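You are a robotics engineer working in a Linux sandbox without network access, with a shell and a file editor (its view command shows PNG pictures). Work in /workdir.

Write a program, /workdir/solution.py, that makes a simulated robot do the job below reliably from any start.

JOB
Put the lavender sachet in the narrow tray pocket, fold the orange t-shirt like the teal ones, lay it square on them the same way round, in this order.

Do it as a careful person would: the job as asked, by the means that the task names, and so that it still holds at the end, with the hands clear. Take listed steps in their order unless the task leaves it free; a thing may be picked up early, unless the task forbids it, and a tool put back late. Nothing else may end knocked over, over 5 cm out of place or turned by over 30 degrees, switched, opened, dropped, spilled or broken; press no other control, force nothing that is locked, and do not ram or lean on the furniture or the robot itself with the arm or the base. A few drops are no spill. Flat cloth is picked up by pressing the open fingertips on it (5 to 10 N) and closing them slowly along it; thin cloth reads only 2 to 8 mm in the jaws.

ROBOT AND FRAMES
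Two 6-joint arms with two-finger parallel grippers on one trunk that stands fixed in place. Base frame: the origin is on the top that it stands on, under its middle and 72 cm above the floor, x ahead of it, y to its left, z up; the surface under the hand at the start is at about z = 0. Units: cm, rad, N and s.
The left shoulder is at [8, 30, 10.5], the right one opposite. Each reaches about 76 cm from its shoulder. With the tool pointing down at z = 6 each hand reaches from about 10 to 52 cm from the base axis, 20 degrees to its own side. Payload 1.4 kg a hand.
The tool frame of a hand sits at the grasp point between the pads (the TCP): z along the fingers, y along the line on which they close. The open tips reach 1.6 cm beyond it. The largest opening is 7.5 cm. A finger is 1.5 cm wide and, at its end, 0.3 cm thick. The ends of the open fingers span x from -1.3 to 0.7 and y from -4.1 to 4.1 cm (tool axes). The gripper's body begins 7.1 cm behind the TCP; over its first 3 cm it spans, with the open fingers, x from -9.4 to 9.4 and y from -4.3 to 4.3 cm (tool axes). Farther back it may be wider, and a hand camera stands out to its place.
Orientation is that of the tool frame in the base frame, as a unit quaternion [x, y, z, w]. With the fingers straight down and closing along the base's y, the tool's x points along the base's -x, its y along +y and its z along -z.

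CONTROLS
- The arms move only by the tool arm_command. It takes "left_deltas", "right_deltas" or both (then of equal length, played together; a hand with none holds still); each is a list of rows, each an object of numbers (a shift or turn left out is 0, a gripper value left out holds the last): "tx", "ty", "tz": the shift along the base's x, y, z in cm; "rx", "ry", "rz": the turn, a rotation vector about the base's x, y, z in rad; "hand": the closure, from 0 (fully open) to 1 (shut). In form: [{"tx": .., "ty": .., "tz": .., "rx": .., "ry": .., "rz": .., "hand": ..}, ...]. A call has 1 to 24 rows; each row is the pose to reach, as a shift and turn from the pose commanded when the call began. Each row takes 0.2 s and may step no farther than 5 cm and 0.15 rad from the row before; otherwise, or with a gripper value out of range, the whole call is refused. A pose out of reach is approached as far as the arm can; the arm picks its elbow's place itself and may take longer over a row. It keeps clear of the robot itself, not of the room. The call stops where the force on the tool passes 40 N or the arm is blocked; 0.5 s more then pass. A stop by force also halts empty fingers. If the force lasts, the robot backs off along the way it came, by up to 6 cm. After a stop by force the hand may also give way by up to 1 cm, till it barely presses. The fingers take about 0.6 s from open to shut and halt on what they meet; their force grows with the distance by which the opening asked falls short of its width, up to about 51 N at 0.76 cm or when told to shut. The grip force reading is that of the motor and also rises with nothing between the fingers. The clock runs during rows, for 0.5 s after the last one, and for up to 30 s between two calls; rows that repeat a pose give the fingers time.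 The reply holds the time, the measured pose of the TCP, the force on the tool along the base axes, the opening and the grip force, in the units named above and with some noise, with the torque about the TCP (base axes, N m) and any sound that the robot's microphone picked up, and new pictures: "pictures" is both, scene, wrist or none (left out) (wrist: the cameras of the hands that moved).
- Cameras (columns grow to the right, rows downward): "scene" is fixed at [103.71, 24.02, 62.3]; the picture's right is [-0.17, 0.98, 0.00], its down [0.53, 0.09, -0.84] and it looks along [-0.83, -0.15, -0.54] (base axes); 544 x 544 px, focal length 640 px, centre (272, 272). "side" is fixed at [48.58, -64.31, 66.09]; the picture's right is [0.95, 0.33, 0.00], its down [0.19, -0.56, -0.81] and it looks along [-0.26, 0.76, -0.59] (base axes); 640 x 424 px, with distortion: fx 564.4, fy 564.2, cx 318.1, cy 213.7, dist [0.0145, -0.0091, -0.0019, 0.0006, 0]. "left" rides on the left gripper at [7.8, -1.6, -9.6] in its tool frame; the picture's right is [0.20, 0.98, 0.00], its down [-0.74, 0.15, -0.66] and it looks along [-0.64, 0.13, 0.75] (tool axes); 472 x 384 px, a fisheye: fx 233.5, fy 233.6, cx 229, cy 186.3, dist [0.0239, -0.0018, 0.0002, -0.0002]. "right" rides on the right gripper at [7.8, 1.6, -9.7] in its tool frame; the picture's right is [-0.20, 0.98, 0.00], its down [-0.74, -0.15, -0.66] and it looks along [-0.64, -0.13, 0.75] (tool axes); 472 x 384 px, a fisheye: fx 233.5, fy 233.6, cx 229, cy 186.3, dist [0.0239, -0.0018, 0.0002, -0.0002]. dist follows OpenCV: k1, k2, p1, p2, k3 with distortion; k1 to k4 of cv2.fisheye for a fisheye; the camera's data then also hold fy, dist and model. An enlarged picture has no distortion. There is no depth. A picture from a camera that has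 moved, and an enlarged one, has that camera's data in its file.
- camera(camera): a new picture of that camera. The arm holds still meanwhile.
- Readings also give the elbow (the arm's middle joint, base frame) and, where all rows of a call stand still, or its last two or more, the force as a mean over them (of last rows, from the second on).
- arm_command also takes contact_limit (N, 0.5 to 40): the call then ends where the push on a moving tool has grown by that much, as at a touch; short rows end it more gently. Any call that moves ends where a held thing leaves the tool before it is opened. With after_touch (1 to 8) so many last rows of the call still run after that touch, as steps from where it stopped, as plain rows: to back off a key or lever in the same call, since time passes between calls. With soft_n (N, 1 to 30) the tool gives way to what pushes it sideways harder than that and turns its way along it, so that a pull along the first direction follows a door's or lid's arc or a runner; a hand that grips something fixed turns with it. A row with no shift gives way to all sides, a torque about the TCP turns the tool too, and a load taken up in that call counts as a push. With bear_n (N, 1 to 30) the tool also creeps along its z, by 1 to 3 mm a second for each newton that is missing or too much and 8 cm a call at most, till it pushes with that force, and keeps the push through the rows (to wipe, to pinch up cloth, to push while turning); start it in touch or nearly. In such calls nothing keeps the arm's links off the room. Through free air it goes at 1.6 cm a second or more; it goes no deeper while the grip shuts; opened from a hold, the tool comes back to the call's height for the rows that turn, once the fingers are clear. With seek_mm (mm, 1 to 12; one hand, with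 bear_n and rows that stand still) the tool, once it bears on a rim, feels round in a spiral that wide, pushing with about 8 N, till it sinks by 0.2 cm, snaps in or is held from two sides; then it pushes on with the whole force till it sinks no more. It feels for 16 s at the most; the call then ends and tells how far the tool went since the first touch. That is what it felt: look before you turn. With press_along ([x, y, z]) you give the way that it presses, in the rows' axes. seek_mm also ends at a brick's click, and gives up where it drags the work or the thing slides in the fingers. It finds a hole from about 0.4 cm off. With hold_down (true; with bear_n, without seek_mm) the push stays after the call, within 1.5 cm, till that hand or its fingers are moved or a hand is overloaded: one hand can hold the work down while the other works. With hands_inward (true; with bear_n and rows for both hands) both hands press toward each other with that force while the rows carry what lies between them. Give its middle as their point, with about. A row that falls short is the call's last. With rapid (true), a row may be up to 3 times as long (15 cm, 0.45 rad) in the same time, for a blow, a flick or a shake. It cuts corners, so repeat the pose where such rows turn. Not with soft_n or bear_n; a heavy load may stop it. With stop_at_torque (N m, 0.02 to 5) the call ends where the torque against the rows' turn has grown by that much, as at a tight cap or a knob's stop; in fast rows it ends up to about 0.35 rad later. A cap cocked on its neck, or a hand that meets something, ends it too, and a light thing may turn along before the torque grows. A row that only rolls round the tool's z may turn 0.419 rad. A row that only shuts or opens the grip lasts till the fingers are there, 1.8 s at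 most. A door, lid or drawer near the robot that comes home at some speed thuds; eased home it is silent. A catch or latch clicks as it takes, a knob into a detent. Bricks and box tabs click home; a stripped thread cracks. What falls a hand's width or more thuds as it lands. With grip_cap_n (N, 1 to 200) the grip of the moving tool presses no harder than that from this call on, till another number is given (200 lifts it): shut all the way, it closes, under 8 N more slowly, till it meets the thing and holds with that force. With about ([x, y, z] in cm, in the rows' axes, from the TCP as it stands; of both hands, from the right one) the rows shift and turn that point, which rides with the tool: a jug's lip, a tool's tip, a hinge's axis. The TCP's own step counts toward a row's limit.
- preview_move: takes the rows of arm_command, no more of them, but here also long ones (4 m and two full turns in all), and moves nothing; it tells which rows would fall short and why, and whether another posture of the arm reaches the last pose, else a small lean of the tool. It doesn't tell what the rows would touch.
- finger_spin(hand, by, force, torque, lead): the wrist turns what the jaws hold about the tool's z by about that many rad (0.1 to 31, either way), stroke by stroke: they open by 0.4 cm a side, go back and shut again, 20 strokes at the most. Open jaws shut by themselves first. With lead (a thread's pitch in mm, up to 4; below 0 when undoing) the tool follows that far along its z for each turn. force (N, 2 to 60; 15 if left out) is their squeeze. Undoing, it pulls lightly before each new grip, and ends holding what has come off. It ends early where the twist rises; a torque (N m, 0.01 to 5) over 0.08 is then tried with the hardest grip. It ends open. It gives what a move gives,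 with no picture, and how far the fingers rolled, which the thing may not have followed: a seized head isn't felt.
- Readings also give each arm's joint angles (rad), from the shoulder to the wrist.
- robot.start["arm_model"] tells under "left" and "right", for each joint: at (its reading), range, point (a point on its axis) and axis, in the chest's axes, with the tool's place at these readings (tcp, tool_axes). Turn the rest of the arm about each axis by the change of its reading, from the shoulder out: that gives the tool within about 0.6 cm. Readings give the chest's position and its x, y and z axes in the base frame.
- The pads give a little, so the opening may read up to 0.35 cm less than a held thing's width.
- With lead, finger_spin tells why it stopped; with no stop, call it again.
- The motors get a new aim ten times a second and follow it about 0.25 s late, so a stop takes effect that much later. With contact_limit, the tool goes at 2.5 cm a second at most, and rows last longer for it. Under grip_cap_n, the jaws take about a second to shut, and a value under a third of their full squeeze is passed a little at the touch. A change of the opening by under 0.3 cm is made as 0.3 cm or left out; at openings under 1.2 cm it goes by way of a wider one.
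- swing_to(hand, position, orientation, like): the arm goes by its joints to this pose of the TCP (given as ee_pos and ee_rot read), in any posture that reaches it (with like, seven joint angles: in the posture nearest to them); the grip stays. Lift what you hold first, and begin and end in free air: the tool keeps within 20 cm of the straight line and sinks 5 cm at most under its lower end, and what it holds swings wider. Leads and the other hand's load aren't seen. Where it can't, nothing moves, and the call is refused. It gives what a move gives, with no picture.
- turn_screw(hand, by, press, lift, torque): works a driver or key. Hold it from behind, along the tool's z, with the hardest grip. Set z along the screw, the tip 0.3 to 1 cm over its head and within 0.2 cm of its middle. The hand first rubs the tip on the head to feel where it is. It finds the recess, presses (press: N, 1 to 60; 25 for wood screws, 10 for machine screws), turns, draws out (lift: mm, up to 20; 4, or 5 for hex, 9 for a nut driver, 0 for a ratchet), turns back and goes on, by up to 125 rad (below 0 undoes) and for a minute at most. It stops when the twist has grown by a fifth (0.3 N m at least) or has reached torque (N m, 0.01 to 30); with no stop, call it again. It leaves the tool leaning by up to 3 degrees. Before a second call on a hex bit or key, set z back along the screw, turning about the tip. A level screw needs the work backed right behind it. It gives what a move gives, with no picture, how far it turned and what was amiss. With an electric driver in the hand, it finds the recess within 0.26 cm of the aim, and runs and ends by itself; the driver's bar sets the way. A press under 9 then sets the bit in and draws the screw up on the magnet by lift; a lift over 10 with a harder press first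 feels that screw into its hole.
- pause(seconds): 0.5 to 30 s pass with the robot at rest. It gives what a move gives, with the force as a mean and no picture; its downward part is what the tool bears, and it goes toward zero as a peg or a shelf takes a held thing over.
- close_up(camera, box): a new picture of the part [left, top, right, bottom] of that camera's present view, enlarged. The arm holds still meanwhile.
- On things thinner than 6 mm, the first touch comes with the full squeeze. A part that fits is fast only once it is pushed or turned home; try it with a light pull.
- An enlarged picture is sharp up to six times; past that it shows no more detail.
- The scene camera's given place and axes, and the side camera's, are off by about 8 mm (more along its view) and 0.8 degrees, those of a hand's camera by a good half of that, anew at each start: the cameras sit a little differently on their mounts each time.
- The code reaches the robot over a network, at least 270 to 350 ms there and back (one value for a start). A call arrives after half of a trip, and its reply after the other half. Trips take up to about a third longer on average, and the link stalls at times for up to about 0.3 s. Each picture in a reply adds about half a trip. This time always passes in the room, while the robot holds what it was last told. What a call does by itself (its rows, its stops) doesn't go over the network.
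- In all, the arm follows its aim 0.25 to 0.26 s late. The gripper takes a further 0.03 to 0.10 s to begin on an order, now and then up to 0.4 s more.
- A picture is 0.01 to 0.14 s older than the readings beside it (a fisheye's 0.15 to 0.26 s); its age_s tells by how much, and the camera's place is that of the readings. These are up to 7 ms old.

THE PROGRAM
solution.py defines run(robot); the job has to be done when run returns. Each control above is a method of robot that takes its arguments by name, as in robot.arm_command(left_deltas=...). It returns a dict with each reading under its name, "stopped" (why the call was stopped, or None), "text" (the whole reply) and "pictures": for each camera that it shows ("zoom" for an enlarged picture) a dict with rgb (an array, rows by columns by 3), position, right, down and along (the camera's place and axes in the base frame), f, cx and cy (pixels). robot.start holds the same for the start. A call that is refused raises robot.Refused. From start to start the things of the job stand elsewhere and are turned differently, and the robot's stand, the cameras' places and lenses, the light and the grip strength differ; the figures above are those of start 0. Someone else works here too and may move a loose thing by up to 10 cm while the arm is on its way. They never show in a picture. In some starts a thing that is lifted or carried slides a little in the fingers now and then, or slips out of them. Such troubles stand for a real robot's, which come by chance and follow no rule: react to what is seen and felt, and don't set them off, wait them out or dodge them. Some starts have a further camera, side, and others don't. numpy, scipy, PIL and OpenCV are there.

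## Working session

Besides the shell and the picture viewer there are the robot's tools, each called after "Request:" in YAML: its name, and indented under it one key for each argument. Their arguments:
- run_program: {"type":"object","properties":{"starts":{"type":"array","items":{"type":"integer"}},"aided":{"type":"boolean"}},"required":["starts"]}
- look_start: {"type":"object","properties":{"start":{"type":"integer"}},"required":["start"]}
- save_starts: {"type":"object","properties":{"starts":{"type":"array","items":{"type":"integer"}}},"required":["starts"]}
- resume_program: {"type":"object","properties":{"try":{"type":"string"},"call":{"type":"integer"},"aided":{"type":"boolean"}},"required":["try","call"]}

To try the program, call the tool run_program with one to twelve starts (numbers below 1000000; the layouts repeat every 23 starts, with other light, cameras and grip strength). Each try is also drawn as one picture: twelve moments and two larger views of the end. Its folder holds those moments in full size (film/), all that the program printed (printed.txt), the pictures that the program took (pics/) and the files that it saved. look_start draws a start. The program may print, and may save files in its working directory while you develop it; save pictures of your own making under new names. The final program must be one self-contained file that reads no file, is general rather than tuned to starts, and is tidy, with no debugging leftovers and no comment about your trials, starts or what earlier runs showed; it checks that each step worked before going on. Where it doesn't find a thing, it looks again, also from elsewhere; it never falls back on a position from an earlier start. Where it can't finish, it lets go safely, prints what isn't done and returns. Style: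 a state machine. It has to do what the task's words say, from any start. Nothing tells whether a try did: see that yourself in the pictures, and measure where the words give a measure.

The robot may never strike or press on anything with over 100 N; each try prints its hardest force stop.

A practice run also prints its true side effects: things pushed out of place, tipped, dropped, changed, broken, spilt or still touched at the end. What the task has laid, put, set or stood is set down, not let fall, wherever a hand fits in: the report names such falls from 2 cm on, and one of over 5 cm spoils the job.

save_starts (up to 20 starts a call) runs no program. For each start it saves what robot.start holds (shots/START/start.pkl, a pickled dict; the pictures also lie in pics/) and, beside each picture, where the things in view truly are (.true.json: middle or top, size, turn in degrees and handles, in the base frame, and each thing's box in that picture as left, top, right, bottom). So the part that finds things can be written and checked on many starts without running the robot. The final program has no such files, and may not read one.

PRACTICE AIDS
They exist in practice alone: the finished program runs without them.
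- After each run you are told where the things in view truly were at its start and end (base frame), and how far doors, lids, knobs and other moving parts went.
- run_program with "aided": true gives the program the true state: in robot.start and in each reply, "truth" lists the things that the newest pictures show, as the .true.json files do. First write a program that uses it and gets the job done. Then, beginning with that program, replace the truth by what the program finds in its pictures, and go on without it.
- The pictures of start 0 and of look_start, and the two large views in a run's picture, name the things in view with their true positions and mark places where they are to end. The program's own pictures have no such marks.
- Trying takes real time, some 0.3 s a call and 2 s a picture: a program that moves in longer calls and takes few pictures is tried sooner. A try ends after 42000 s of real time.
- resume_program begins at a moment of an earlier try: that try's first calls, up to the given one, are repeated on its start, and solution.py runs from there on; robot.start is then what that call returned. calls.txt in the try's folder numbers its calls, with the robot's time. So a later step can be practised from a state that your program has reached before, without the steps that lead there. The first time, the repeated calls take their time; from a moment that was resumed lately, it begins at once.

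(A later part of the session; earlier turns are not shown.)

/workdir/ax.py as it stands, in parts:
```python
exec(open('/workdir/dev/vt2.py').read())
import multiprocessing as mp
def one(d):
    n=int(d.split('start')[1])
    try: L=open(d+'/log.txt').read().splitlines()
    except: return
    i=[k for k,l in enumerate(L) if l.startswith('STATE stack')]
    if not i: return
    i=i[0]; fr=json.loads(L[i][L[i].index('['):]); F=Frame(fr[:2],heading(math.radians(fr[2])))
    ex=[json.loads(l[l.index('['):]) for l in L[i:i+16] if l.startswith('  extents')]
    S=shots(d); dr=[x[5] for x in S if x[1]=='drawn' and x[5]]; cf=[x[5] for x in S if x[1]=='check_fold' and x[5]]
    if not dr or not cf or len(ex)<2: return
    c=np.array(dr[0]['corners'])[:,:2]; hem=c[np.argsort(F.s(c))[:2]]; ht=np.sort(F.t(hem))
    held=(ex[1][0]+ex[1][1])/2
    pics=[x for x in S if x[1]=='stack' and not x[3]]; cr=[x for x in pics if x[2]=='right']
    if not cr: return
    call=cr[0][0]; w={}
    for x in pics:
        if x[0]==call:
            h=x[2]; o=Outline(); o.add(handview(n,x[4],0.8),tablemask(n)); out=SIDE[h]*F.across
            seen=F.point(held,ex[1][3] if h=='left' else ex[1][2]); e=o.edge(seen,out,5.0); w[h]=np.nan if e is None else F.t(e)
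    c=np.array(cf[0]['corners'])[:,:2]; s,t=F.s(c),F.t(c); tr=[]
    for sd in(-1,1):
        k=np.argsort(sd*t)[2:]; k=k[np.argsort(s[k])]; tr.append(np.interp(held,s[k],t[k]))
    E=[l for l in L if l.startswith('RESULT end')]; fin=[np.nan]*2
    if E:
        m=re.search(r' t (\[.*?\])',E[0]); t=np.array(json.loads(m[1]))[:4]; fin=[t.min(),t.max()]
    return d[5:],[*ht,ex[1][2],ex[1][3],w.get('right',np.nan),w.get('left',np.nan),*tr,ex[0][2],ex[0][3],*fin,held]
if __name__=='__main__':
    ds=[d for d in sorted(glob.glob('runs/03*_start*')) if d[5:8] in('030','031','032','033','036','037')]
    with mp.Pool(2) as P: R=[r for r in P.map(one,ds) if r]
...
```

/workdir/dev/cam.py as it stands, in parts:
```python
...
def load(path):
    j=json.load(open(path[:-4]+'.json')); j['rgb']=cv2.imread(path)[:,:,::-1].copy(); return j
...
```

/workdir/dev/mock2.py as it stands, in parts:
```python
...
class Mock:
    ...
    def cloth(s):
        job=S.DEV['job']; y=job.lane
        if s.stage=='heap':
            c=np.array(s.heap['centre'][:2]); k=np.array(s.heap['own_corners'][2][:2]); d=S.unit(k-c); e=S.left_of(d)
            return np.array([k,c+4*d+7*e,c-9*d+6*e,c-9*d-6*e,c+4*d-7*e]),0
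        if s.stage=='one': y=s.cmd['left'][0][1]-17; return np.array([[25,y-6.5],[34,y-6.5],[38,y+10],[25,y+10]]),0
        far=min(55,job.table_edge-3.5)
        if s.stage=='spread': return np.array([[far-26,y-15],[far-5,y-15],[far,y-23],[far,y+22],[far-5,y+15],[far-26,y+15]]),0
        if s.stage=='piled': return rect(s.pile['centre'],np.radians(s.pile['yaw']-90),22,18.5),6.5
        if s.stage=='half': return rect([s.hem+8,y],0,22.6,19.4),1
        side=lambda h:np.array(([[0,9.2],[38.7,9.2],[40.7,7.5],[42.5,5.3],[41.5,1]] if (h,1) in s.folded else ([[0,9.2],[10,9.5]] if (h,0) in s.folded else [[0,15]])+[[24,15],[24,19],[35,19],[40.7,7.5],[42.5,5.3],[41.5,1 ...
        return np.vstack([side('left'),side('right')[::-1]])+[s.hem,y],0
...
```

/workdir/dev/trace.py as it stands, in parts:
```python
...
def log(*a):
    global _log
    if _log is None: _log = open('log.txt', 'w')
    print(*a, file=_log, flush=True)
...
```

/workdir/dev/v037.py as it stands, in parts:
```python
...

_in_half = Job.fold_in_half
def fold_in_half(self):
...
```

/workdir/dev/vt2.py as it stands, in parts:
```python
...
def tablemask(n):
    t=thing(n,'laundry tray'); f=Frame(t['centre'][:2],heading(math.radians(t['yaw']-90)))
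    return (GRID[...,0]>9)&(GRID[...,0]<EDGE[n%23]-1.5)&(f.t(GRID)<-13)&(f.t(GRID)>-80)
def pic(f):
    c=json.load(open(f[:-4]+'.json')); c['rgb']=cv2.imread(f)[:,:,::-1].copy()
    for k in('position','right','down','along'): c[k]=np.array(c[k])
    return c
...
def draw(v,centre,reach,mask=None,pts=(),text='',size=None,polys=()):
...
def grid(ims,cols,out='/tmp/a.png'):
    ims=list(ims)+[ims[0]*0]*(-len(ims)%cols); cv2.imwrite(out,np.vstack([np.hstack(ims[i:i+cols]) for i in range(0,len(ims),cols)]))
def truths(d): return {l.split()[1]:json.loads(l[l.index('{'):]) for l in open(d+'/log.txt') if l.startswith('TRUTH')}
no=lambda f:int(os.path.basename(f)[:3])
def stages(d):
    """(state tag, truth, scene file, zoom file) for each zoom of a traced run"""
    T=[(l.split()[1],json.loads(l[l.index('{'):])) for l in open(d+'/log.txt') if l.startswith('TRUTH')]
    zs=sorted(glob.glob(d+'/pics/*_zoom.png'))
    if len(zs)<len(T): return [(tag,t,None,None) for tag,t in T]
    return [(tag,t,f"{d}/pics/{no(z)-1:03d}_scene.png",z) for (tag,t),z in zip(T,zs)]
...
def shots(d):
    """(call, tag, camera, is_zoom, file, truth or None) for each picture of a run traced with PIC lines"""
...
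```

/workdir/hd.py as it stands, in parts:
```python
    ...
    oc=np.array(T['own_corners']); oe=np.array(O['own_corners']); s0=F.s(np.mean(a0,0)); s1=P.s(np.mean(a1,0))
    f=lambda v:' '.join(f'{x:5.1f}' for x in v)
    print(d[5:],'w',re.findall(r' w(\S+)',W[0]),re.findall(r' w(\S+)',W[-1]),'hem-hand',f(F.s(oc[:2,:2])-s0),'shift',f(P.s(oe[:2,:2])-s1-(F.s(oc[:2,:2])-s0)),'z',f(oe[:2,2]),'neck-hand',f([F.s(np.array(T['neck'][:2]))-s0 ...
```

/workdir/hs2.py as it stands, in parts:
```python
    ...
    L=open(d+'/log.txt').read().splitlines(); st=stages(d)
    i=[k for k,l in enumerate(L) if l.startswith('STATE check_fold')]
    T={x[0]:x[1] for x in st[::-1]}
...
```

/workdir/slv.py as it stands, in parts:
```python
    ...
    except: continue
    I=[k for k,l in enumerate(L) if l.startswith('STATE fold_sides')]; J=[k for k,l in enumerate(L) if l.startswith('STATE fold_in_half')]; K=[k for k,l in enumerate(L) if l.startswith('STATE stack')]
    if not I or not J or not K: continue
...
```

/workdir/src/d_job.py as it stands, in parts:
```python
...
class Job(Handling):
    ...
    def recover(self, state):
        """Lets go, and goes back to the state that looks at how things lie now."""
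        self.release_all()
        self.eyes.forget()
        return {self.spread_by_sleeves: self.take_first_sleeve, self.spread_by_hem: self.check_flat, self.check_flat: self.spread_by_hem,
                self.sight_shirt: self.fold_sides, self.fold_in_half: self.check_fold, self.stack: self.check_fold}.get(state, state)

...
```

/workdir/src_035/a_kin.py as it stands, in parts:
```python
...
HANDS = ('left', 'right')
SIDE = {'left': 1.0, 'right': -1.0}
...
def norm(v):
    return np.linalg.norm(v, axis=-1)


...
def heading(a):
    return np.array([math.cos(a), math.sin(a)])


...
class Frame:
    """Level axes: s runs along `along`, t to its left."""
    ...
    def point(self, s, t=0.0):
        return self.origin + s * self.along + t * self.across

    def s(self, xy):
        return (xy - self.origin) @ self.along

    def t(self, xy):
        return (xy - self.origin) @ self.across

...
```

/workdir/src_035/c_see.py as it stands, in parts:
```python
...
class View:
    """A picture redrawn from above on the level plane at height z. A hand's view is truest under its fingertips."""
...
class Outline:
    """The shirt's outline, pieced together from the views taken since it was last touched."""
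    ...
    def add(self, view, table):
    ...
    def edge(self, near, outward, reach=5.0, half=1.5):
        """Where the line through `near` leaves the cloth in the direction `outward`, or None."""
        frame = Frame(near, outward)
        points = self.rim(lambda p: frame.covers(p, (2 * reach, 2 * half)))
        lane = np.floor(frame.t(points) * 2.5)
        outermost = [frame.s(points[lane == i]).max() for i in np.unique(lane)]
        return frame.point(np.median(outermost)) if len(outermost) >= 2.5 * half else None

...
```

```bash
cd /workdir && cat > ax2.py <<'E'
exec(open('/workdir/dev/vt2.py').read())
rows=[]
for d in sorted(glob.glob('runs/03*_start*')):
    if d[5:8] not in('031','032','033','036','037'): continue
    try: L=open(d+'/log.txt').read().splitlines()
    except: continue
    i=[k for k,l in enumerate(L) if l.startswith('STATE fold_in_half')]; j=[k for k,l in enumerate(L) if l.startswith('STATE check_fold')]
    if not i or not j: continue
    fr=lambda l:(lambda f:Frame(f[:2],heading(math.radians(f[2]))))(json.loads(l[l.index('['):]))
    F0,F1=fr(L[i[0]]),fr(L[j[0]]); H=[json.loads(l[l.index('['):]) for l in L[i[0]:j[0]] if l.startswith('  HEM')]
    S=shots(d); T={}
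    for x in S:
        if x[5]: T.setdefault(x[1],[]).append(x[5])
    if 'drawn' not in T or 'check_fold' not in T: continue
    pre=(T.get('fold_in_half') or T['fold_sides'])[-1]
    def ends(t,F):
        c=np.array(t['corners'])[:,:2]; o=np.argsort(F.s(c)); return np.sort(F.t(c[o[:2]])),np.sort(F.t(c[o[2:]]))
    h0,_=ends(pre,F0); h1,sh1=ends(T['drawn'][0],F1); n2,f2=ends(T['check_fold'][0],F1)
    neck=[F1.t(np.array(T[k][0]['neck'][:2])) for k in('drawn','landed','check_fold')]
    cam=[l.split()[1] for l in L if l.startswith('CAMERA')][0]; cp=json.load(open(f'{d}/pics/000_{cam}.json'))['position']
    rows.append([h0.mean(),H[0][1],h0.mean()-H[0][1],h1.mean(),*neck,n2.mean(),f2.mean(),*n2,*f2,cp[1]-F0.origin[1]])
    print(d[5:],cam[:2],' '.join(f'{v:5.1f}' for v in rows[-1]))
print('hem0 est err | hem1 | neck drawn landed final | nearmid farmid | near R L far R L camy'); print(np.round(np.mean(rows,0),2)); print(np.round(np.std(rows,0),2)); print(np.round(np.corrcoef(np.array(rows).T)[[0,2,3]],2))
E
python ax2.py
```

```text
031_start322 sc  -1.5  -0.7  -0.8   0.8  -0.2  -1.2  -1.3  -2.0   2.5  -8.3   4.3  -6.9  11.9  41.3
031_start326 sc  -1.9  -1.3  -0.6   1.1   0.0  -0.7  -1.1  -1.6   0.6  -8.4   5.3  -7.6   8.7 -23.8
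031_start327 sc  -1.6  -1.3  -0.3   0.6   0.3  -0.7  -1.3  -1.4  -0.4  -9.2   6.4  -9.1   8.2   3.0
031_start328 sc  -1.9  -1.1  -0.8   0.4   0.1  -0.9  -0.6  -1.7  -0.2  -8.6   5.2  -8.9   8.5  -4.2
031_start330 sc  -0.8  -1.3   0.5   0.4   0.8   0.3   0.9   0.6   0.3  -7.5   8.6  -8.7   9.2 -11.7
031_start332 sc  -0.6  -0.4  -0.2   0.6  -0.1  -0.6  -1.2  -0.5  -0.2  -8.3   7.4  -9.0   8.6  13.2
031_start333 sc  -1.4  -0.8  -0.6   0.1  -0.0  -0.6  -0.5  -1.1  -0.4  -8.7   6.5 -10.1   9.3 -20.4
031_start334 sc  -1.3  -1.5   0.2   1.5   0.4   0.2   0.3  -0.3   0.8  -8.0   7.5  -9.0  10.6 -20.5
031_start336 sc  -0.5  -1.2   0.7   1.9   0.2   0.4   0.5   1.6   0.9  -7.2  10.5  -8.2  10.0   4.3
031_start339 sc  -2.1  -1.0  -1.1  -0.5  -0.1  -1.7  -1.3  -0.7  -0.5  -9.0   7.5  -9.5   8.5  -5.8
031_start342 sc   0.0  -0.8   0.8   1.5   0.3   1.2   1.4   1.1   0.3  -6.3   8.4 -10.1  10.6  -3.6
032_start345 sc  -2.2  -2.0  -0.2   2.5   1.4   0.2  -0.0  -2.4   1.8  -8.8   4.1  -8.5  12.1  -4.3
032_start346 sc  -1.4  -1.4   0.0   0.6   0.5  -0.0  -0.8  -1.6   0.6  -7.6   4.3  -7.5   8.7 -41.3
032_start347 sc  -0.4  -0.3  -0.1   0.8   0.4   1.7   1.7   2.2   1.3  -5.4   9.7  -8.5  11.2  32.5
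032_start352 sc  -0.9  -0.7  -0.2   0.1  -1.0  -2.3  -1.8  -1.0  -0.3  -8.9   6.9  -9.1   8.4  30.6
032_start354 sc  -2.0  -1.8  -0.2  -0.3   0.7   1.2   1.6   1.9   0.0  -3.9   7.6  -8.3   8.3  29.5
032_start358 sc  -1.0  -1.4   0.4   1.5   0.4   0.1  -0.3  -1.2   0.2  -8.2   5.8  -8.5   8.9 -12.3
032_start360 sc  -0.3  -0.5   0.2   1.7   0.3   1.4   1.6   1.8   1.1  -6.3   9.8  -8.3  10.5  15.7
032_start361 sc  -1.1  -0.8  -0.3   1.1  -0.2  -0.3   0.4   0.2   0.4  -7.2   7.7  -8.9   9.7  34.4
032_start364 sc  -2.9  -1.6  -1.3   1.6   0.0  -1.5  -1.9  -2.3   0.1 -10.9   6.3  -9.2   9.4 -17.1
032_start366 sc  -0.1  -0.2   0.1   1.6  -0.1   0.0   0.3   1.2  -0.8  -6.3   8.6 -10.6   9.0   8.4
033_start368 sc  -1.5  -0.7  -0.8  -1.1   1.6   0.9   0.9  -2.1   0.1  -9.1   4.9  -9.7   9.8   3.3
033_start371 sc  -1.6  -1.1  -0.5   2.3   0.6   0.4   1.1   1.9   1.1  -6.3  10.1  -8.4  10.6  -7.1
033_start372 sc  -1.2  -1.0  -0.2   1.7  -1.2  -2.0  -0.9   1.4  -0.6  -7.9  10.6 -10.9   9.7  12.2
033_start373 sc  -0.9  -0.8  -0.1   0.6  -1.1  -1.1  -1.1   1.7  -1.0  -5.8   9.2 -10.9   8.9  -2.3
033_start374 sc  -1.6  -1.3  -0.3   0.6   2.6   1.9   1.9  -1.0   0.9  -7.6   5.7  -9.4  11.2  -5.5
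033_start376 sc   1.5   1.4   0.1   2.2  -0.8  -0.2  -0.8   4.6   0.0  -3.7  13.0  -9.4   9.4 -20.4
033_start379 sc  -0.7  -0.5  -0.2  -1.4   0.7  -0.6  -1.0  -3.1   0.3 -10.2   4.0 -11.9  12.5 -22.6
033_start380 sc  -0.9  -0.6  -0.3   1.5   0.3   0.5  -0.5   3.1   1.0  -4.5  10.8  -9.3  11.3 -27.6
033_start382 sc  -1.8  -1.5  -0.3  -0.4   0.2   0.4   0.6  -0.4  -1.0  -8.4   7.6 -10.4   8.5  -2.8
033_start385 si  -1.4  -0.6  -0.8   0.2   1.5  -0.0   0.5   0.2   2.1  -8.5   9.0  -6.2  10.3  16.2
033_start388 sc   0.0  -0.6   0.6   1.1  -0.2   1.0   1.9   3.8  -0.7  -2.2   9.9  -9.9   8.4  -9.2
036_start416 si  -0.7  -0.2  -0.5  -1.0   0.6   1.7   0.9   1.4   0.1  -6.8   9.7 -10.0  10.3  30.5
036_start436 si  -1.5  -1.0  -0.5   0.4   0.9   1.1   1.5   1.8  -0.2  -5.9   9.5  -8.5   8.1  33.7
037_start437 sc  -1.7  -0.9  -0.8   0.3  -0.3  -1.8  -1.8  -1.9  -0.5  -8.3   4.5  -9.1   8.2  31.7
037_start438 sc  -0.2  -0.3   0.1   2.7   0.1  -0.1  -0.8   0.6   2.1  -5.5   6.6  -6.5  10.6 -36.0
037_start442 sc  -1.4  -0.7  -0.7  -0.6  -0.7  -1.6  -1.7  -1.7  -0.9  -8.4   5.0  -9.5   7.8  21.9
037_start444 sc  -1.0  -0.8  -0.2  -0.1  -0.3  -2.2  -2.4  -2.0   0.4  -8.8   4.8  -9.5  10.3  25.8
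037_start446 si  -0.5  -1.0   0.5   0.6   0.9   0.5   1.2  -0.4   1.0  -7.6   6.8  -8.8  10.8  22.9
037_start450 sc  -0.8  -0.8   0.0  -0.9  -0.7  -1.5  -1.8  -1.1  -0.9  -9.3   7.1  -9.9   8.2  42.1
037_start452 sc   0.2  -1.4   1.6   1.3   0.4   1.3   0.9  -0.0  -0.4  -7.7   7.7  -9.3   8.5 -11.8
037_start453 sc  -1.7  -1.6  -0.1   0.6   0.1   0.3  -0.3  -1.0  -1.0  -7.9   5.9 -10.4   8.4   7.7
037_start454 sc  -0.6  -0.1  -0.5   1.4  -0.4  -1.6  -1.5  -1.9   0.6  -9.7   5.8  -9.2  10.3 -10.2
037_start455 sc  -2.2  -1.9  -0.3   1.7   0.3   0.1  -0.3  -0.3   1.7  -7.9   7.3  -7.3  10.6  -1.7
037_start456 sc  -2.4  -1.0  -1.4   0.3   0.1  -1.2  -1.8  -2.6   0.2 -11.0   5.8 -10.1  10.5   1.0
037_start458 sc  -0.3  -0.1  -0.2  -0.7   0.8   2.4   2.1   0.8  -1.5  -8.6  10.3 -11.0   8.0  28.8
hem0 est err | hem1 | neck drawn landed final | nearmid farmid | near R L far R L camy
[-1.12 -0.9  -0.22  0.71  0.22 -0.11 -0.14 -0.12  0.23 -7.62  7.38 -9.13
  9.6   3.66]
[ 0.8   0.58  0.55  0.99  0.71  1.16  1.24  1.78  0.91  1.79  2.14  1.17
  1.21 21.19]
[[ 1.    0.72  0.69  0.2  -0.21  0.28  0.27  0.58 -0.08  0.52  0.53 -0.16
   0.03 -0.02]
 [ 0.69 -0.    1.    0.33  0.01  0.42  0.42  0.42 -0.03  0.45  0.32 -0.03
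  -0.01 -0.14]
 [ 0.2  -0.04  0.33  1.   -0.1   0.07  0.07  0.35  0.45  0.35  0.28  0.4
   0.28 -0.4 ]]
```

```bash
cd /workdir && cat > ax3.py <<'E'
exec(open('/workdir/dev/vt2.py').read())
import multiprocessing as mp
def hem(o,F,s0):
    sides=[o.edge(F.point(s0+4.5,SIDE[h]*8),SIDE[h]*F.across,half=2.5) for h in HANDS]
    if any(s is None for s in sides): return np.nan,np.nan,np.nan
    t=F.t(np.mean(sides,0)); e=o.edge(F.point(s0,t),-F.along,half=5)
    return t,norm(sides[0]-sides[1]),np.nan if e is None else F.s(e)-s0
def one(d):
    n=int(d.split('start')[1])
    try: L=open(d+'/log.txt').read().splitlines()
    except: return
    i=[k for k,l in enumerate(L) if l.startswith('STATE fold_in_half')]; j=[k for k,l in enumerate(L) if l.startswith('STATE check_fold')]
    if not i or not j: return
    fr=lambda l:(lambda f:Frame(f[:2],heading(math.radians(f[2]))))(json.loads(l[l.index('['):]))
    F1=fr(L[j[0]]); S=shots(d); T={}
    for x in S:
        if x[5]: T.setdefault(x[1],[]).append(x)
    if 'drawn' not in T: return
    pre=(T.get('fold_in_half') or T['fold_sides'])[-1]; post=T['drawn'][0]
    def ends(t):
        c=np.array(t['corners'])[:,:2]; o=np.argsort(F1.s(c)); return F1.t(c[o[:2]]).mean(),F1.s(c[o[:2]]).mean(),F1.t(np.array(t['own_corners'])[:2,:2]).mean()
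    a,b=ends(pre[5]),ends(post[5]); out=[]; tm=tablemask(n)
    for x,s0 in((pre,a[1]),(post,0)):
        v=View(pic(x[4]),1.0); o=Outline(); o.add(v,tm); out.append(hem(o,F1,s0))
    im=draw(v,F1.point(10),17,mask=o.cloth,text=d[5:],size=200)
    return d[5:],[a[0],b[0],b[0]-a[0],b[2]-a[2],out[1][0]-out[0][0],out[0][1],out[1][1],b[1],out[1][2]-out[0][2]],im
if __name__=='__main__':
    ds=[d for d in sorted(glob.glob('runs/03*_start*')) if d[5:8] in('031','032','036','037')]
    with mp.Pool(2) as P: R=[r for r in P.map(one,ds) if r]
    print('pre post shift ownshift seenshift | w0 w1 | true s, seen s')
    for k,v,_ in R: print(k,' '.join(f'{x:5.1f}' for x in v))
    A=np.array([v for _,v,_ in R]); print(np.nanmean(A,0).round(2),np.nanstd(A,0).round(2),np.nanstd(A[:,4]-A[:,2]),np.nanstd(A[:,7]-A[:,8]))
    grid([r[2] for r in R],9)
E
OMP_NUM_THREADS=1 python ax3.py
```

```text
pre post shift ownshift seenshift | w0 w1 | true s, seen s
031_start322  -0.8   0.8   1.5   1.5   nan  16.0   nan  -1.6   nan
031_start326  -0.6   1.1   1.7   1.6   1.5  16.4  16.4  -2.6  -2.6
031_start327  -0.2   0.6   0.8   0.9   0.8  16.4  16.6  -2.3  -2.4
031_start328  -0.7   0.4   1.2   0.6   0.3  16.2  16.7  -1.5  -2.0
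031_start330   0.5   0.4  -0.1  -0.0  -0.1  18.8  18.9  -2.2  -2.1
031_start332  -0.3   0.6   0.9   1.5   0.6  15.9  16.1  -2.5  -2.8
031_start333  -0.6   0.1   0.7   0.4   0.0  17.5  18.0  -2.4  -2.9
031_start334   0.1   1.5   1.4   1.3   1.1  17.7  18.0  -2.5  -2.6
031_start336   0.7   1.9   1.2   1.1   0.7  18.6  18.7  -2.3   nan
031_start339  -1.0  -0.5   0.5   0.6   0.1  17.6  18.0  -3.4   nan
031_start342   0.8   1.5   0.8   0.8   0.7  17.8  18.2  -2.4  -2.3
032_start345  -0.2   2.5   2.7   2.7   2.4  14.9  15.3   1.4   1.4
032_start346  -0.0   0.6   0.7   0.5   nan   nan   nan   0.4   nan
032_start347  -0.0   0.8   0.8   0.9   0.8  17.1  17.4   0.5   0.3
032_start352  -0.2   0.1   0.3   0.2   0.5  16.9  16.7  -0.6  -0.6
032_start354  -0.3  -0.3   0.0   0.0  -0.3  16.6  16.4   0.4   0.5
032_start358   0.4   1.5   1.1   1.1   0.9  17.4  17.4   0.1   0.0
032_start360   0.2   1.7   1.4   1.5   1.0  18.7  18.7   0.4   0.5
032_start361  -0.4   1.1   1.5   1.4   nan  17.2   nan  -0.1   nan
032_start364  -1.3   1.6   2.8   2.7   2.5  18.1  17.8  -1.2  -1.4
032_start366   0.2   1.6   1.4   1.6   0.7  18.3  18.1   0.3   0.1
036_start416  -0.5  -1.0  -0.6  -0.6  -0.6  17.4  17.8   0.4   0.4
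036_start436  -0.5   0.4   0.9   0.8   0.9  16.2  16.4   0.3   0.3
037_start437  -0.7   0.3   1.0   0.9   0.9  16.4  16.4  -0.3  -0.5
037_start438  -0.0   2.7   2.7   2.8   nan  16.0   nan   0.7   nan
037_start442  -0.7  -0.6   0.2   0.2   0.1  17.9  18.0  -0.6  -0.7
037_start444  -0.1  -0.1   0.0  -0.1  -0.0  15.6  15.6   0.2  -0.3
037_start446   0.4   0.6   0.1   0.2   0.1  17.6  17.6  -0.1  -0.2
037_start450   0.1  -0.9  -1.0  -0.9   nan  17.0   nan   0.2   nan
037_start452   1.5   1.3  -0.2   0.4   0.6  16.1  15.4   0.4  -0.0
037_start453   0.0   0.6   0.6   0.6  -0.1  15.8  16.6  -0.3  -0.0
037_start454  -0.5   1.4   1.9   3.1   1.6  16.6  16.8   0.0   0.1
037_start455  -0.3   1.7   2.0   1.9   2.0  16.2  16.7   0.5   0.1
037_start456  -1.4   0.3   1.7   1.7   1.3  18.5  18.6  -0.9  -0.9
037_start458  -0.2  -0.7  -0.4  -0.1  -0.9  16.6  17.8  -1.4  -1.4
[-0.19  0.73  0.92  0.96  0.67 17.   17.24 -0.73 -0.78] [0.58 0.91 0.9  0.94 0.79 0.97 1.01 1.24 1.2 ] 0.3207175551070741 0.1993242886184199
```

View /tmp/a.png

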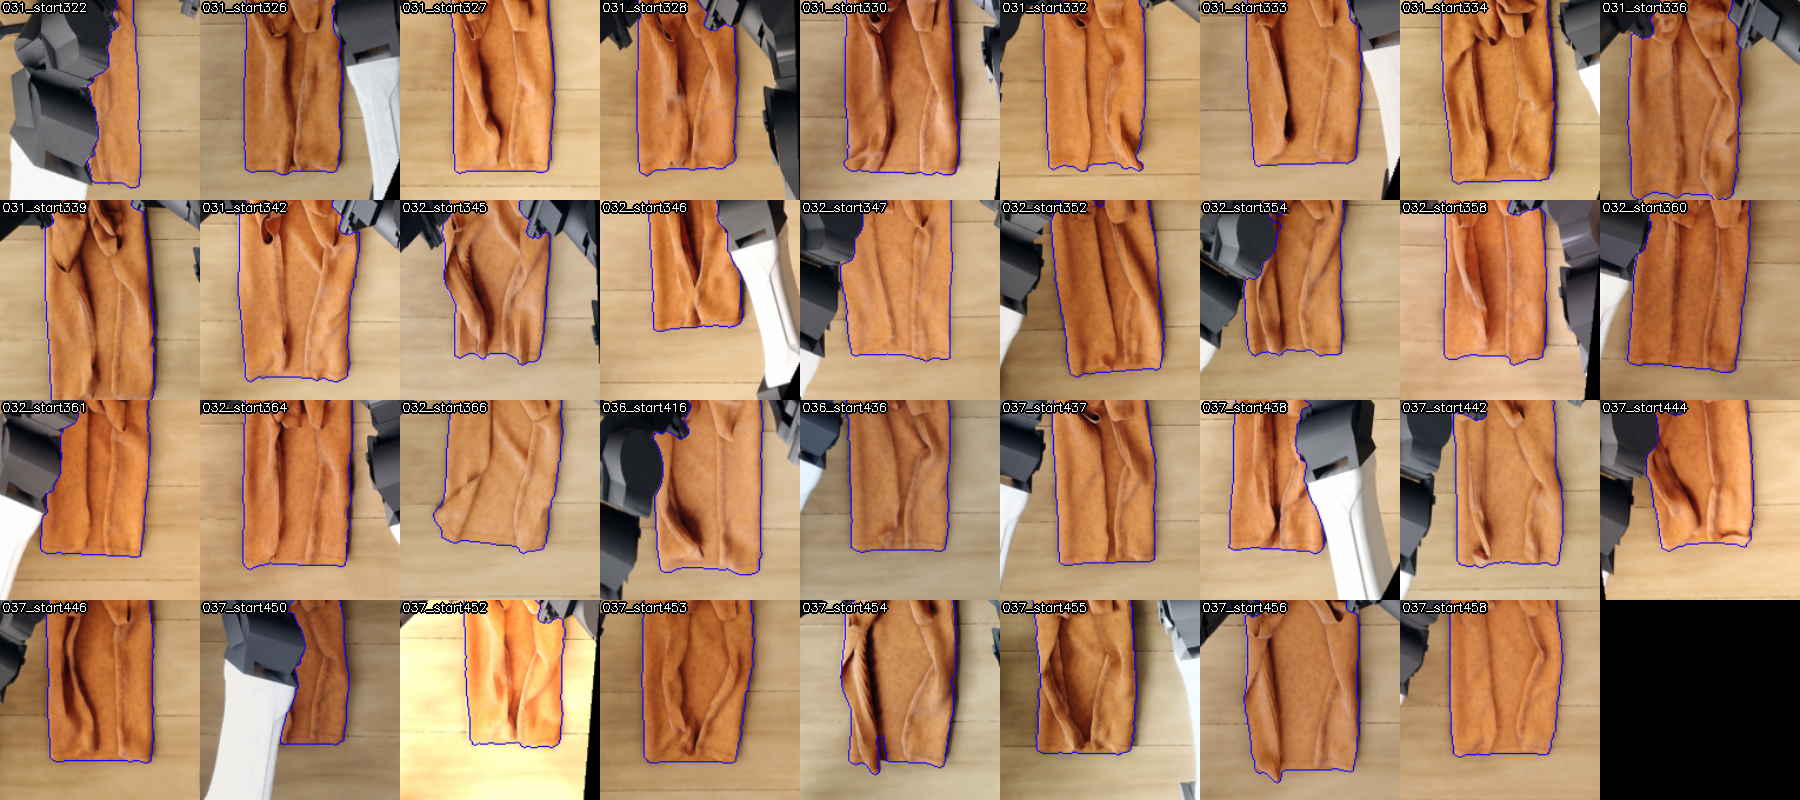

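```bash
cd /workdir && cp -r src src_037 && sed -n 312,522p src/d_job.py
```

```text
    def survey(self):
        self.find_pile()
        self.find_pocket()
        self.lane = min(np.clip(self.beside_pile(36), -14, 3), self.beside_pile(33))
        return self.stow_sachet

    def beside_pile(self, by):
        return self.pile.point(-8)[1] - by

    def find_pile(self):
        """Finds the pile and the way it is turned with the fixed camera, then its exact place with the left hand's camera."""
        self.park()
        seen = self.eyes.scene(3.8).pile()
        self.set_pile(Frame(seen.point(-1.5), seen.along) if seen else self.search('teal pile', View.pile, 3.8))
        for _ in range(2):
            self.arms.move({'left': To(at(self.pile.point(-5), 9), tool(angle(self.pile.along)), WIDE_OPEN)}, look=True)
            close, tips = self.eyes.hand('left', 3.8).pile(), self.arms.pose('left')[0][:2]
            if close is None:
                raise Trouble("the teal pile doesn't show from close by")
            before, under_tips = self.pile, Frame(tips, self.pile.along)
            self.set_pile(Frame(under_tips.point(0.6 - close.s(tips), -0.3 - close.t(tips)), before.along))
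            if norm(before.origin - self.pile.origin) < 2.5:
                break
        if seen:
            self.eyes.calibrate(seen.point(-1.5), self.pile.origin, 3.8)

    def set_pile(self, pile):
        """Takes the frame at the pile's far edge; the tray and its pocket lie around it."""
        self.pile = pile
        middle, self.tray = (Frame(pile.point(ahead - PILE[0] / 2), pile.along) for ahead in (0.0, 3.2))
        self.pocket = Frame(pile.point(4.95), pile.along)
        self.arms.space.blocks, self.arms.space.wall = [(self.tray, TRAY), (middle, PILE)], self.tray.origin[1] + 26

    def find_pocket(self):
        """Looks down into the pocket, with the hand turned as it will be with the sachet."""
        place = self.pocket.origin
        self.arms.move({'left': To(at(place, 9), tool(self.sachet_yaw(place, self.pocket.across)), WIDE_OPEN)},
                       {'left': To(at(place, 6), rows=2)}, look=True)
        self.pocket = self.eyes.hand('left', TRAY[2]).pocket(self.pocket) or self.pocket

    def find_sachet(self):
        self.park()
        return self.eyes.scene(1.3).sachet() or self.search('sachet', View.sachet, 1.3)

    @staticmethod
    def sachet_yaw(xy, along):
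        """The yaw at which the left hand closes across a sachet lying at xy."""
        return angle(along * np.sign(along @ heading(azimuth('left', xy) - 0.3)))

    def line_up(self, sachet):
        """Brings the left hand over the sachet, turned to close across it, and follows it if it lies elsewhere by now."""
        for _ in range(4):
            aimed, hover = sachet, 5.4 + self.arms.space.height(sachet.origin)
            self.arms.move({'left': To(at(aimed.origin, hover + 3), tool(self.sachet_yaw(aimed.origin, aimed.along)), WIDE_OPEN)},
                           {'left': To(at(aimed.origin, hover), rows=2)}, look=True)
            sachet = self.eyes.hand('left', 1.4).sachet()
            if sachet is None:
                break
            if norm(sachet.origin - aimed.origin) < 1.4 and abs(sachet.along @ aimed.across) < 0.3:
                return sachet
        raise Trouble('the sachet is no longer where it was seen')

    def nearer_place(self, xy):
        """A place clear of the tray, toward the left arm from xy, at which that hand can point down."""
        places = [xy - by * heading(azimuth('left', xy) + swerve) for swerve in (0, 0.2, 0.4, 0.6) for by in range(2, 17)]
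        return min([xy] + [p for p in places if not self.tray.covers(p, TRAY, 4.5)],
                   key=lambda p: max(norm(p - BASE['left']), 50) + 0.2 * norm(p - xy))

    def rake(self, sachet, place):
        """Lowers the fingers behind the sachet and draws it to a place."""
        out = unit(sachet.origin - place)
        behind = (3.1 * abs(out @ sachet.along) + 2.0 * abs(out @ sachet.across)) * out

        def step(xy, z, rows=1):
            return {'left': To(at(xy, z), tool(azimuth('left', xy)), 3.0, rows)}

        start, end = sachet.origin + behind + 2.8 * out, place + behind + 0.8 * out
        self.arms.move(step(sachet.origin, 7), step(start, 6), step(start, 0.3, 5), step(end, 0.0, 10), step(end + 2 * out, 8, 3))

    def stow_sachet(self):
        """Takes the sachet across its width and sets it down in the pocket. After a miss, the fingers reach lower."""
        arms, seen, misses = self.arms, self.find_sachet(), min(self.troubles[self.stow_sachet], 2)
        sachet = self.line_up(seen)
        if self.in_pocket(sachet):
            return self.sachet_stowed()
        nearer = self.nearer_place(sachet.origin)
        if norm(sachet.origin - BASE['left']) > max(LEVEL_REACH - 2 * misses, norm(nearer - BASE['left']) + 2.5):
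            self.rake(sachet, nearer)
            return self.stow_sachet
        if norm(sachet.origin - seen.origin) < 2.5:
            self.eyes.calibrate(seen.origin, sachet.origin, 1.3, weight=0.5)
        low = 0.7 - 1.5 * max(abs(arms.aim['left'][1][2, 1]) - 0.15, 0) - 0.4 * misses
        arms.move({'left': To(at(sachet.origin, arms.aim['left'][0][2] - 1), rows=2)}, {'left': To(at(sachet.origin, low), rows=5)})
        arms.move({'left': To(jaws=0)}, grip_cap_n=12)
        width = arms.width('left')
        if not 1.7 < width < 4.8:
            arms.move({'left': To(jaws=WIDE_OPEN, rows=3)}, {'left': To(at(sachet.origin, 9))})
            raise Trouble('the fingers missed the sachet')
        gripped_at, final_yaw = np.clip(arms.pose('left')[0][2], 0.7, 1.5), self.sachet_yaw(self.pocket.origin, self.pocket.across)
        place, gate, high = self.pocket.origin, self.pocket.point(1.5, -11), gripped_at + 3.7
        self.carry({'left': To(at(sachet.origin, high), rows=2)}, {'left': To(at(gate, high), tool((angle(-arms.aim['left'][1][:, 0]) + final_yaw) / 2))},
                   {'left': To(at(place, high), tool(final_yaw))}, stride=3.0)
        # A hand that stops too high has met a wall of the pocket.
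        for shift in (0.0, 0.7, -0.7, 1.4, -1.4, 0.0):
            place = self.pocket.point(shift)
            arms.move({'left': To(at(arms.aim['left'][0], high), rows=2)}, {'left': To(at(place, high), rows=2)},
                      {'left': To(at(place, 1.3), rows=5)}, {'left': To()})
            if arms.pose('left')[0][2] < max(gripped_at + POCKET_FLOOR, 1.7) + 0.55:
                break
        arms.move({'left': To(jaws=min(width + 1.3, 4.9), rows=3)}, {'left': To(at(place, 6.5), rows=4)}, {'left': To(jaws=WIDE_OPEN, rows=2)},
                  grip_cap_n=200, look=True)
        return self.check_sachet

    def in_pocket(self, sachet):
        return sachet is not None and self.pocket.covers(sachet.origin, (4.0, 16)) and abs(sachet.along @ self.pocket.along) < 0.45

    def check_sachet(self):
        return self.sachet_stowed() if self.in_pocket(self.eyes.hand('left', 1.7).sachet()) else self.stow_sachet

    def sachet_stowed(self):
        self.done('sachet')
        self.park()
        self.find_table()
        return self.take_first_sleeve

    # ---- spreading the shirt

    def find_table(self):
        self.table_edge = self.eyes.scene(0.0).table_edge(self.lane) + 0.4
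        x, beside_tray = GRID[..., 0], -self.tray.t(GRID)
        self.table = (9 < x) & (x < self.table_edge - 1.2) & (13 < beside_tray) & (beside_tray < 80)

    def take_first_sleeve(self):
        """Lifts the sleeve that sticks out of the heap toward the tray, which draws the other one out."""
        outline, outward = self.overview(), heading(1.9)
        corner = outline.corner(outward, outline.middle(), 25)
        if corner is None:
            raise Trouble('no sleeve shows')
        inward = unit(self.overview(4.0).middle() - corner) - outward
        self.pinch({'left': Grip(corner, heading(2.05), inward, corner=True, bite=3.5, doubt=6.0, turned=[-1])})
        y = np.clip(corner[1] + 21, self.lane + 14, self.lane + 22)
        self.carry(self.shifted(['left'], lambda hand: np.zeros(2), 5.4, rows=2), {'left': To([32, y - 5, 16.5], tool(-0.6))},
                   {'left': To([33, y, 28.5], tool(-0.5))})
        return self.spread_by_sleeves

    def spread_by_sleeves(self):
        """Hangs the shirt between its sleeves and lays it down, the hem toward the robot."""
        around = self.arms.aim['left'][0][:2] - [3, 24]
        corner = self.scene_outline(0.3).corner(heading(-1.9), around, 11)
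        if corner is None:
            raise Trouble("the second sleeve doesn't show")
        self.pinch({'right': Grip(corner, heading(-2.2), heading(0.8), corner=True, bite=3.4, turned=[1])})
        far = min(55, self.table_edge - 3.5)
        self.carry(self.shifted(['right'], lambda hand: np.zeros(2), 5.4, rows=2),
                   self.abreast(28, 34, 30.5), self.abreast(24, 41, 38.5, rows=4))
        self.carry(self.abreast(30, 41, 27.5), self.abreast(far - 12, 41, 12.5), self.abreast(far, 41, 2.0))
        self.let_go({hand: np.zeros(2) for hand in HANDS})
        return self.spread_by_hem

    @staticmethod
    def near_corners(outline):
        """The two corners of the shirt that are nearest the robot, and the frame between them."""
        frame = Frame(outline.middle(), AHEAD)
        for _ in range(2):
            corners = {hand: outline.corner(unit(SIDE[hand] * frame.across - 1.2 * frame.along), frame.origin, 40) for hand in HANDS}
            if any(corner is None for corner in corners.values()) or norm(corners['left'] - corners['right']) < 9:
                raise Trouble("the hem's corners don't show")
            frame = Frame((corners['left'] + corners['right']) / 2, left_of(corners['right'] - corners['left']))
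        return corners, frame

    @staticmethod
    def far_end(outline, frame):
        if not outline.cloth.any():
            raise Trouble("the collar doesn't show")
        return Frame(frame.point(frame.s(GRID[largest(outline.cloth)]).max() - 1), frame.along)

    def shows_collar(self, outline, frame):
        return outline.seen[self.far_end(outline, frame).covers(GRID, (3.5, 15))].all()

    def view_of_collar(self, far_end):
        hand = 'left' if self.lane > 0 else 'right'
        self.arms.move({OTHER[hand]: self.parked(OTHER[hand]), hand: To(at(far_end.origin, 6), tool(angle(far_end.along)), WIDE_OPEN)}, look=True)
        return self.hand_view(hand, far_end.origin, 0.3)

    def collar_points(self, outline, frame):
        """The two points of the collar, which reach farthest along the frame. A hand looks if they may be out of sight."""
        if not self.shows_collar(outline, frame):
            outline.add(self.view_of_collar(self.far_end(outline, frame)), self.table)
        points = {hand: outline.corner(frame.along, self.far_end(outline, frame).point(0, SIDE[hand] * COLLAR), 4.5) for hand in HANDS}
        if any(point is None for point in points.values()):
            raise Trouble("the collar doesn't show")
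        return points

    def measure(self, outline):
        """Sets the spread shirt's frame, from the middle of its hem toward its collar, and tells whether it lies flat."""
        _, hem = self.near_corners(outline)
        sides = [[outline.edge(hem.point(s, SIDE[hand] * 15), SIDE[hand] * hem.across, 6) for hand in HANDS] for s in range(6, 21, 3)]
        sides = np.array([pair for pair in sides if all(edge is not None for edge in pair)])
        if len(sides) < 2:
            raise Trouble("the shirt's sides don't show")
        waist, width = sides.mean((0, 1)), np.median(norm(sides[:, 0] - sides[:, 1]))
        collar = self.collar_points(outline, Frame(waist, hem.along))
        neck, spread = (collar['left'] + collar['right']) / 2, collar['left'] - collar['right']
        axis = Frame(waist, neck - waist)
        middle = axis.point(axis.s(hem.origin))
        edge = outline.edge(middle, -axis.along, half=6)
        self.shirt = Frame(middle if edge is None else edge, axis.along)
        return width > 27.5 and self.shirt.s(neck) > 39.0 and abs(spread @ axis.along) < 2.6

    def spread_by_hem(self):
```

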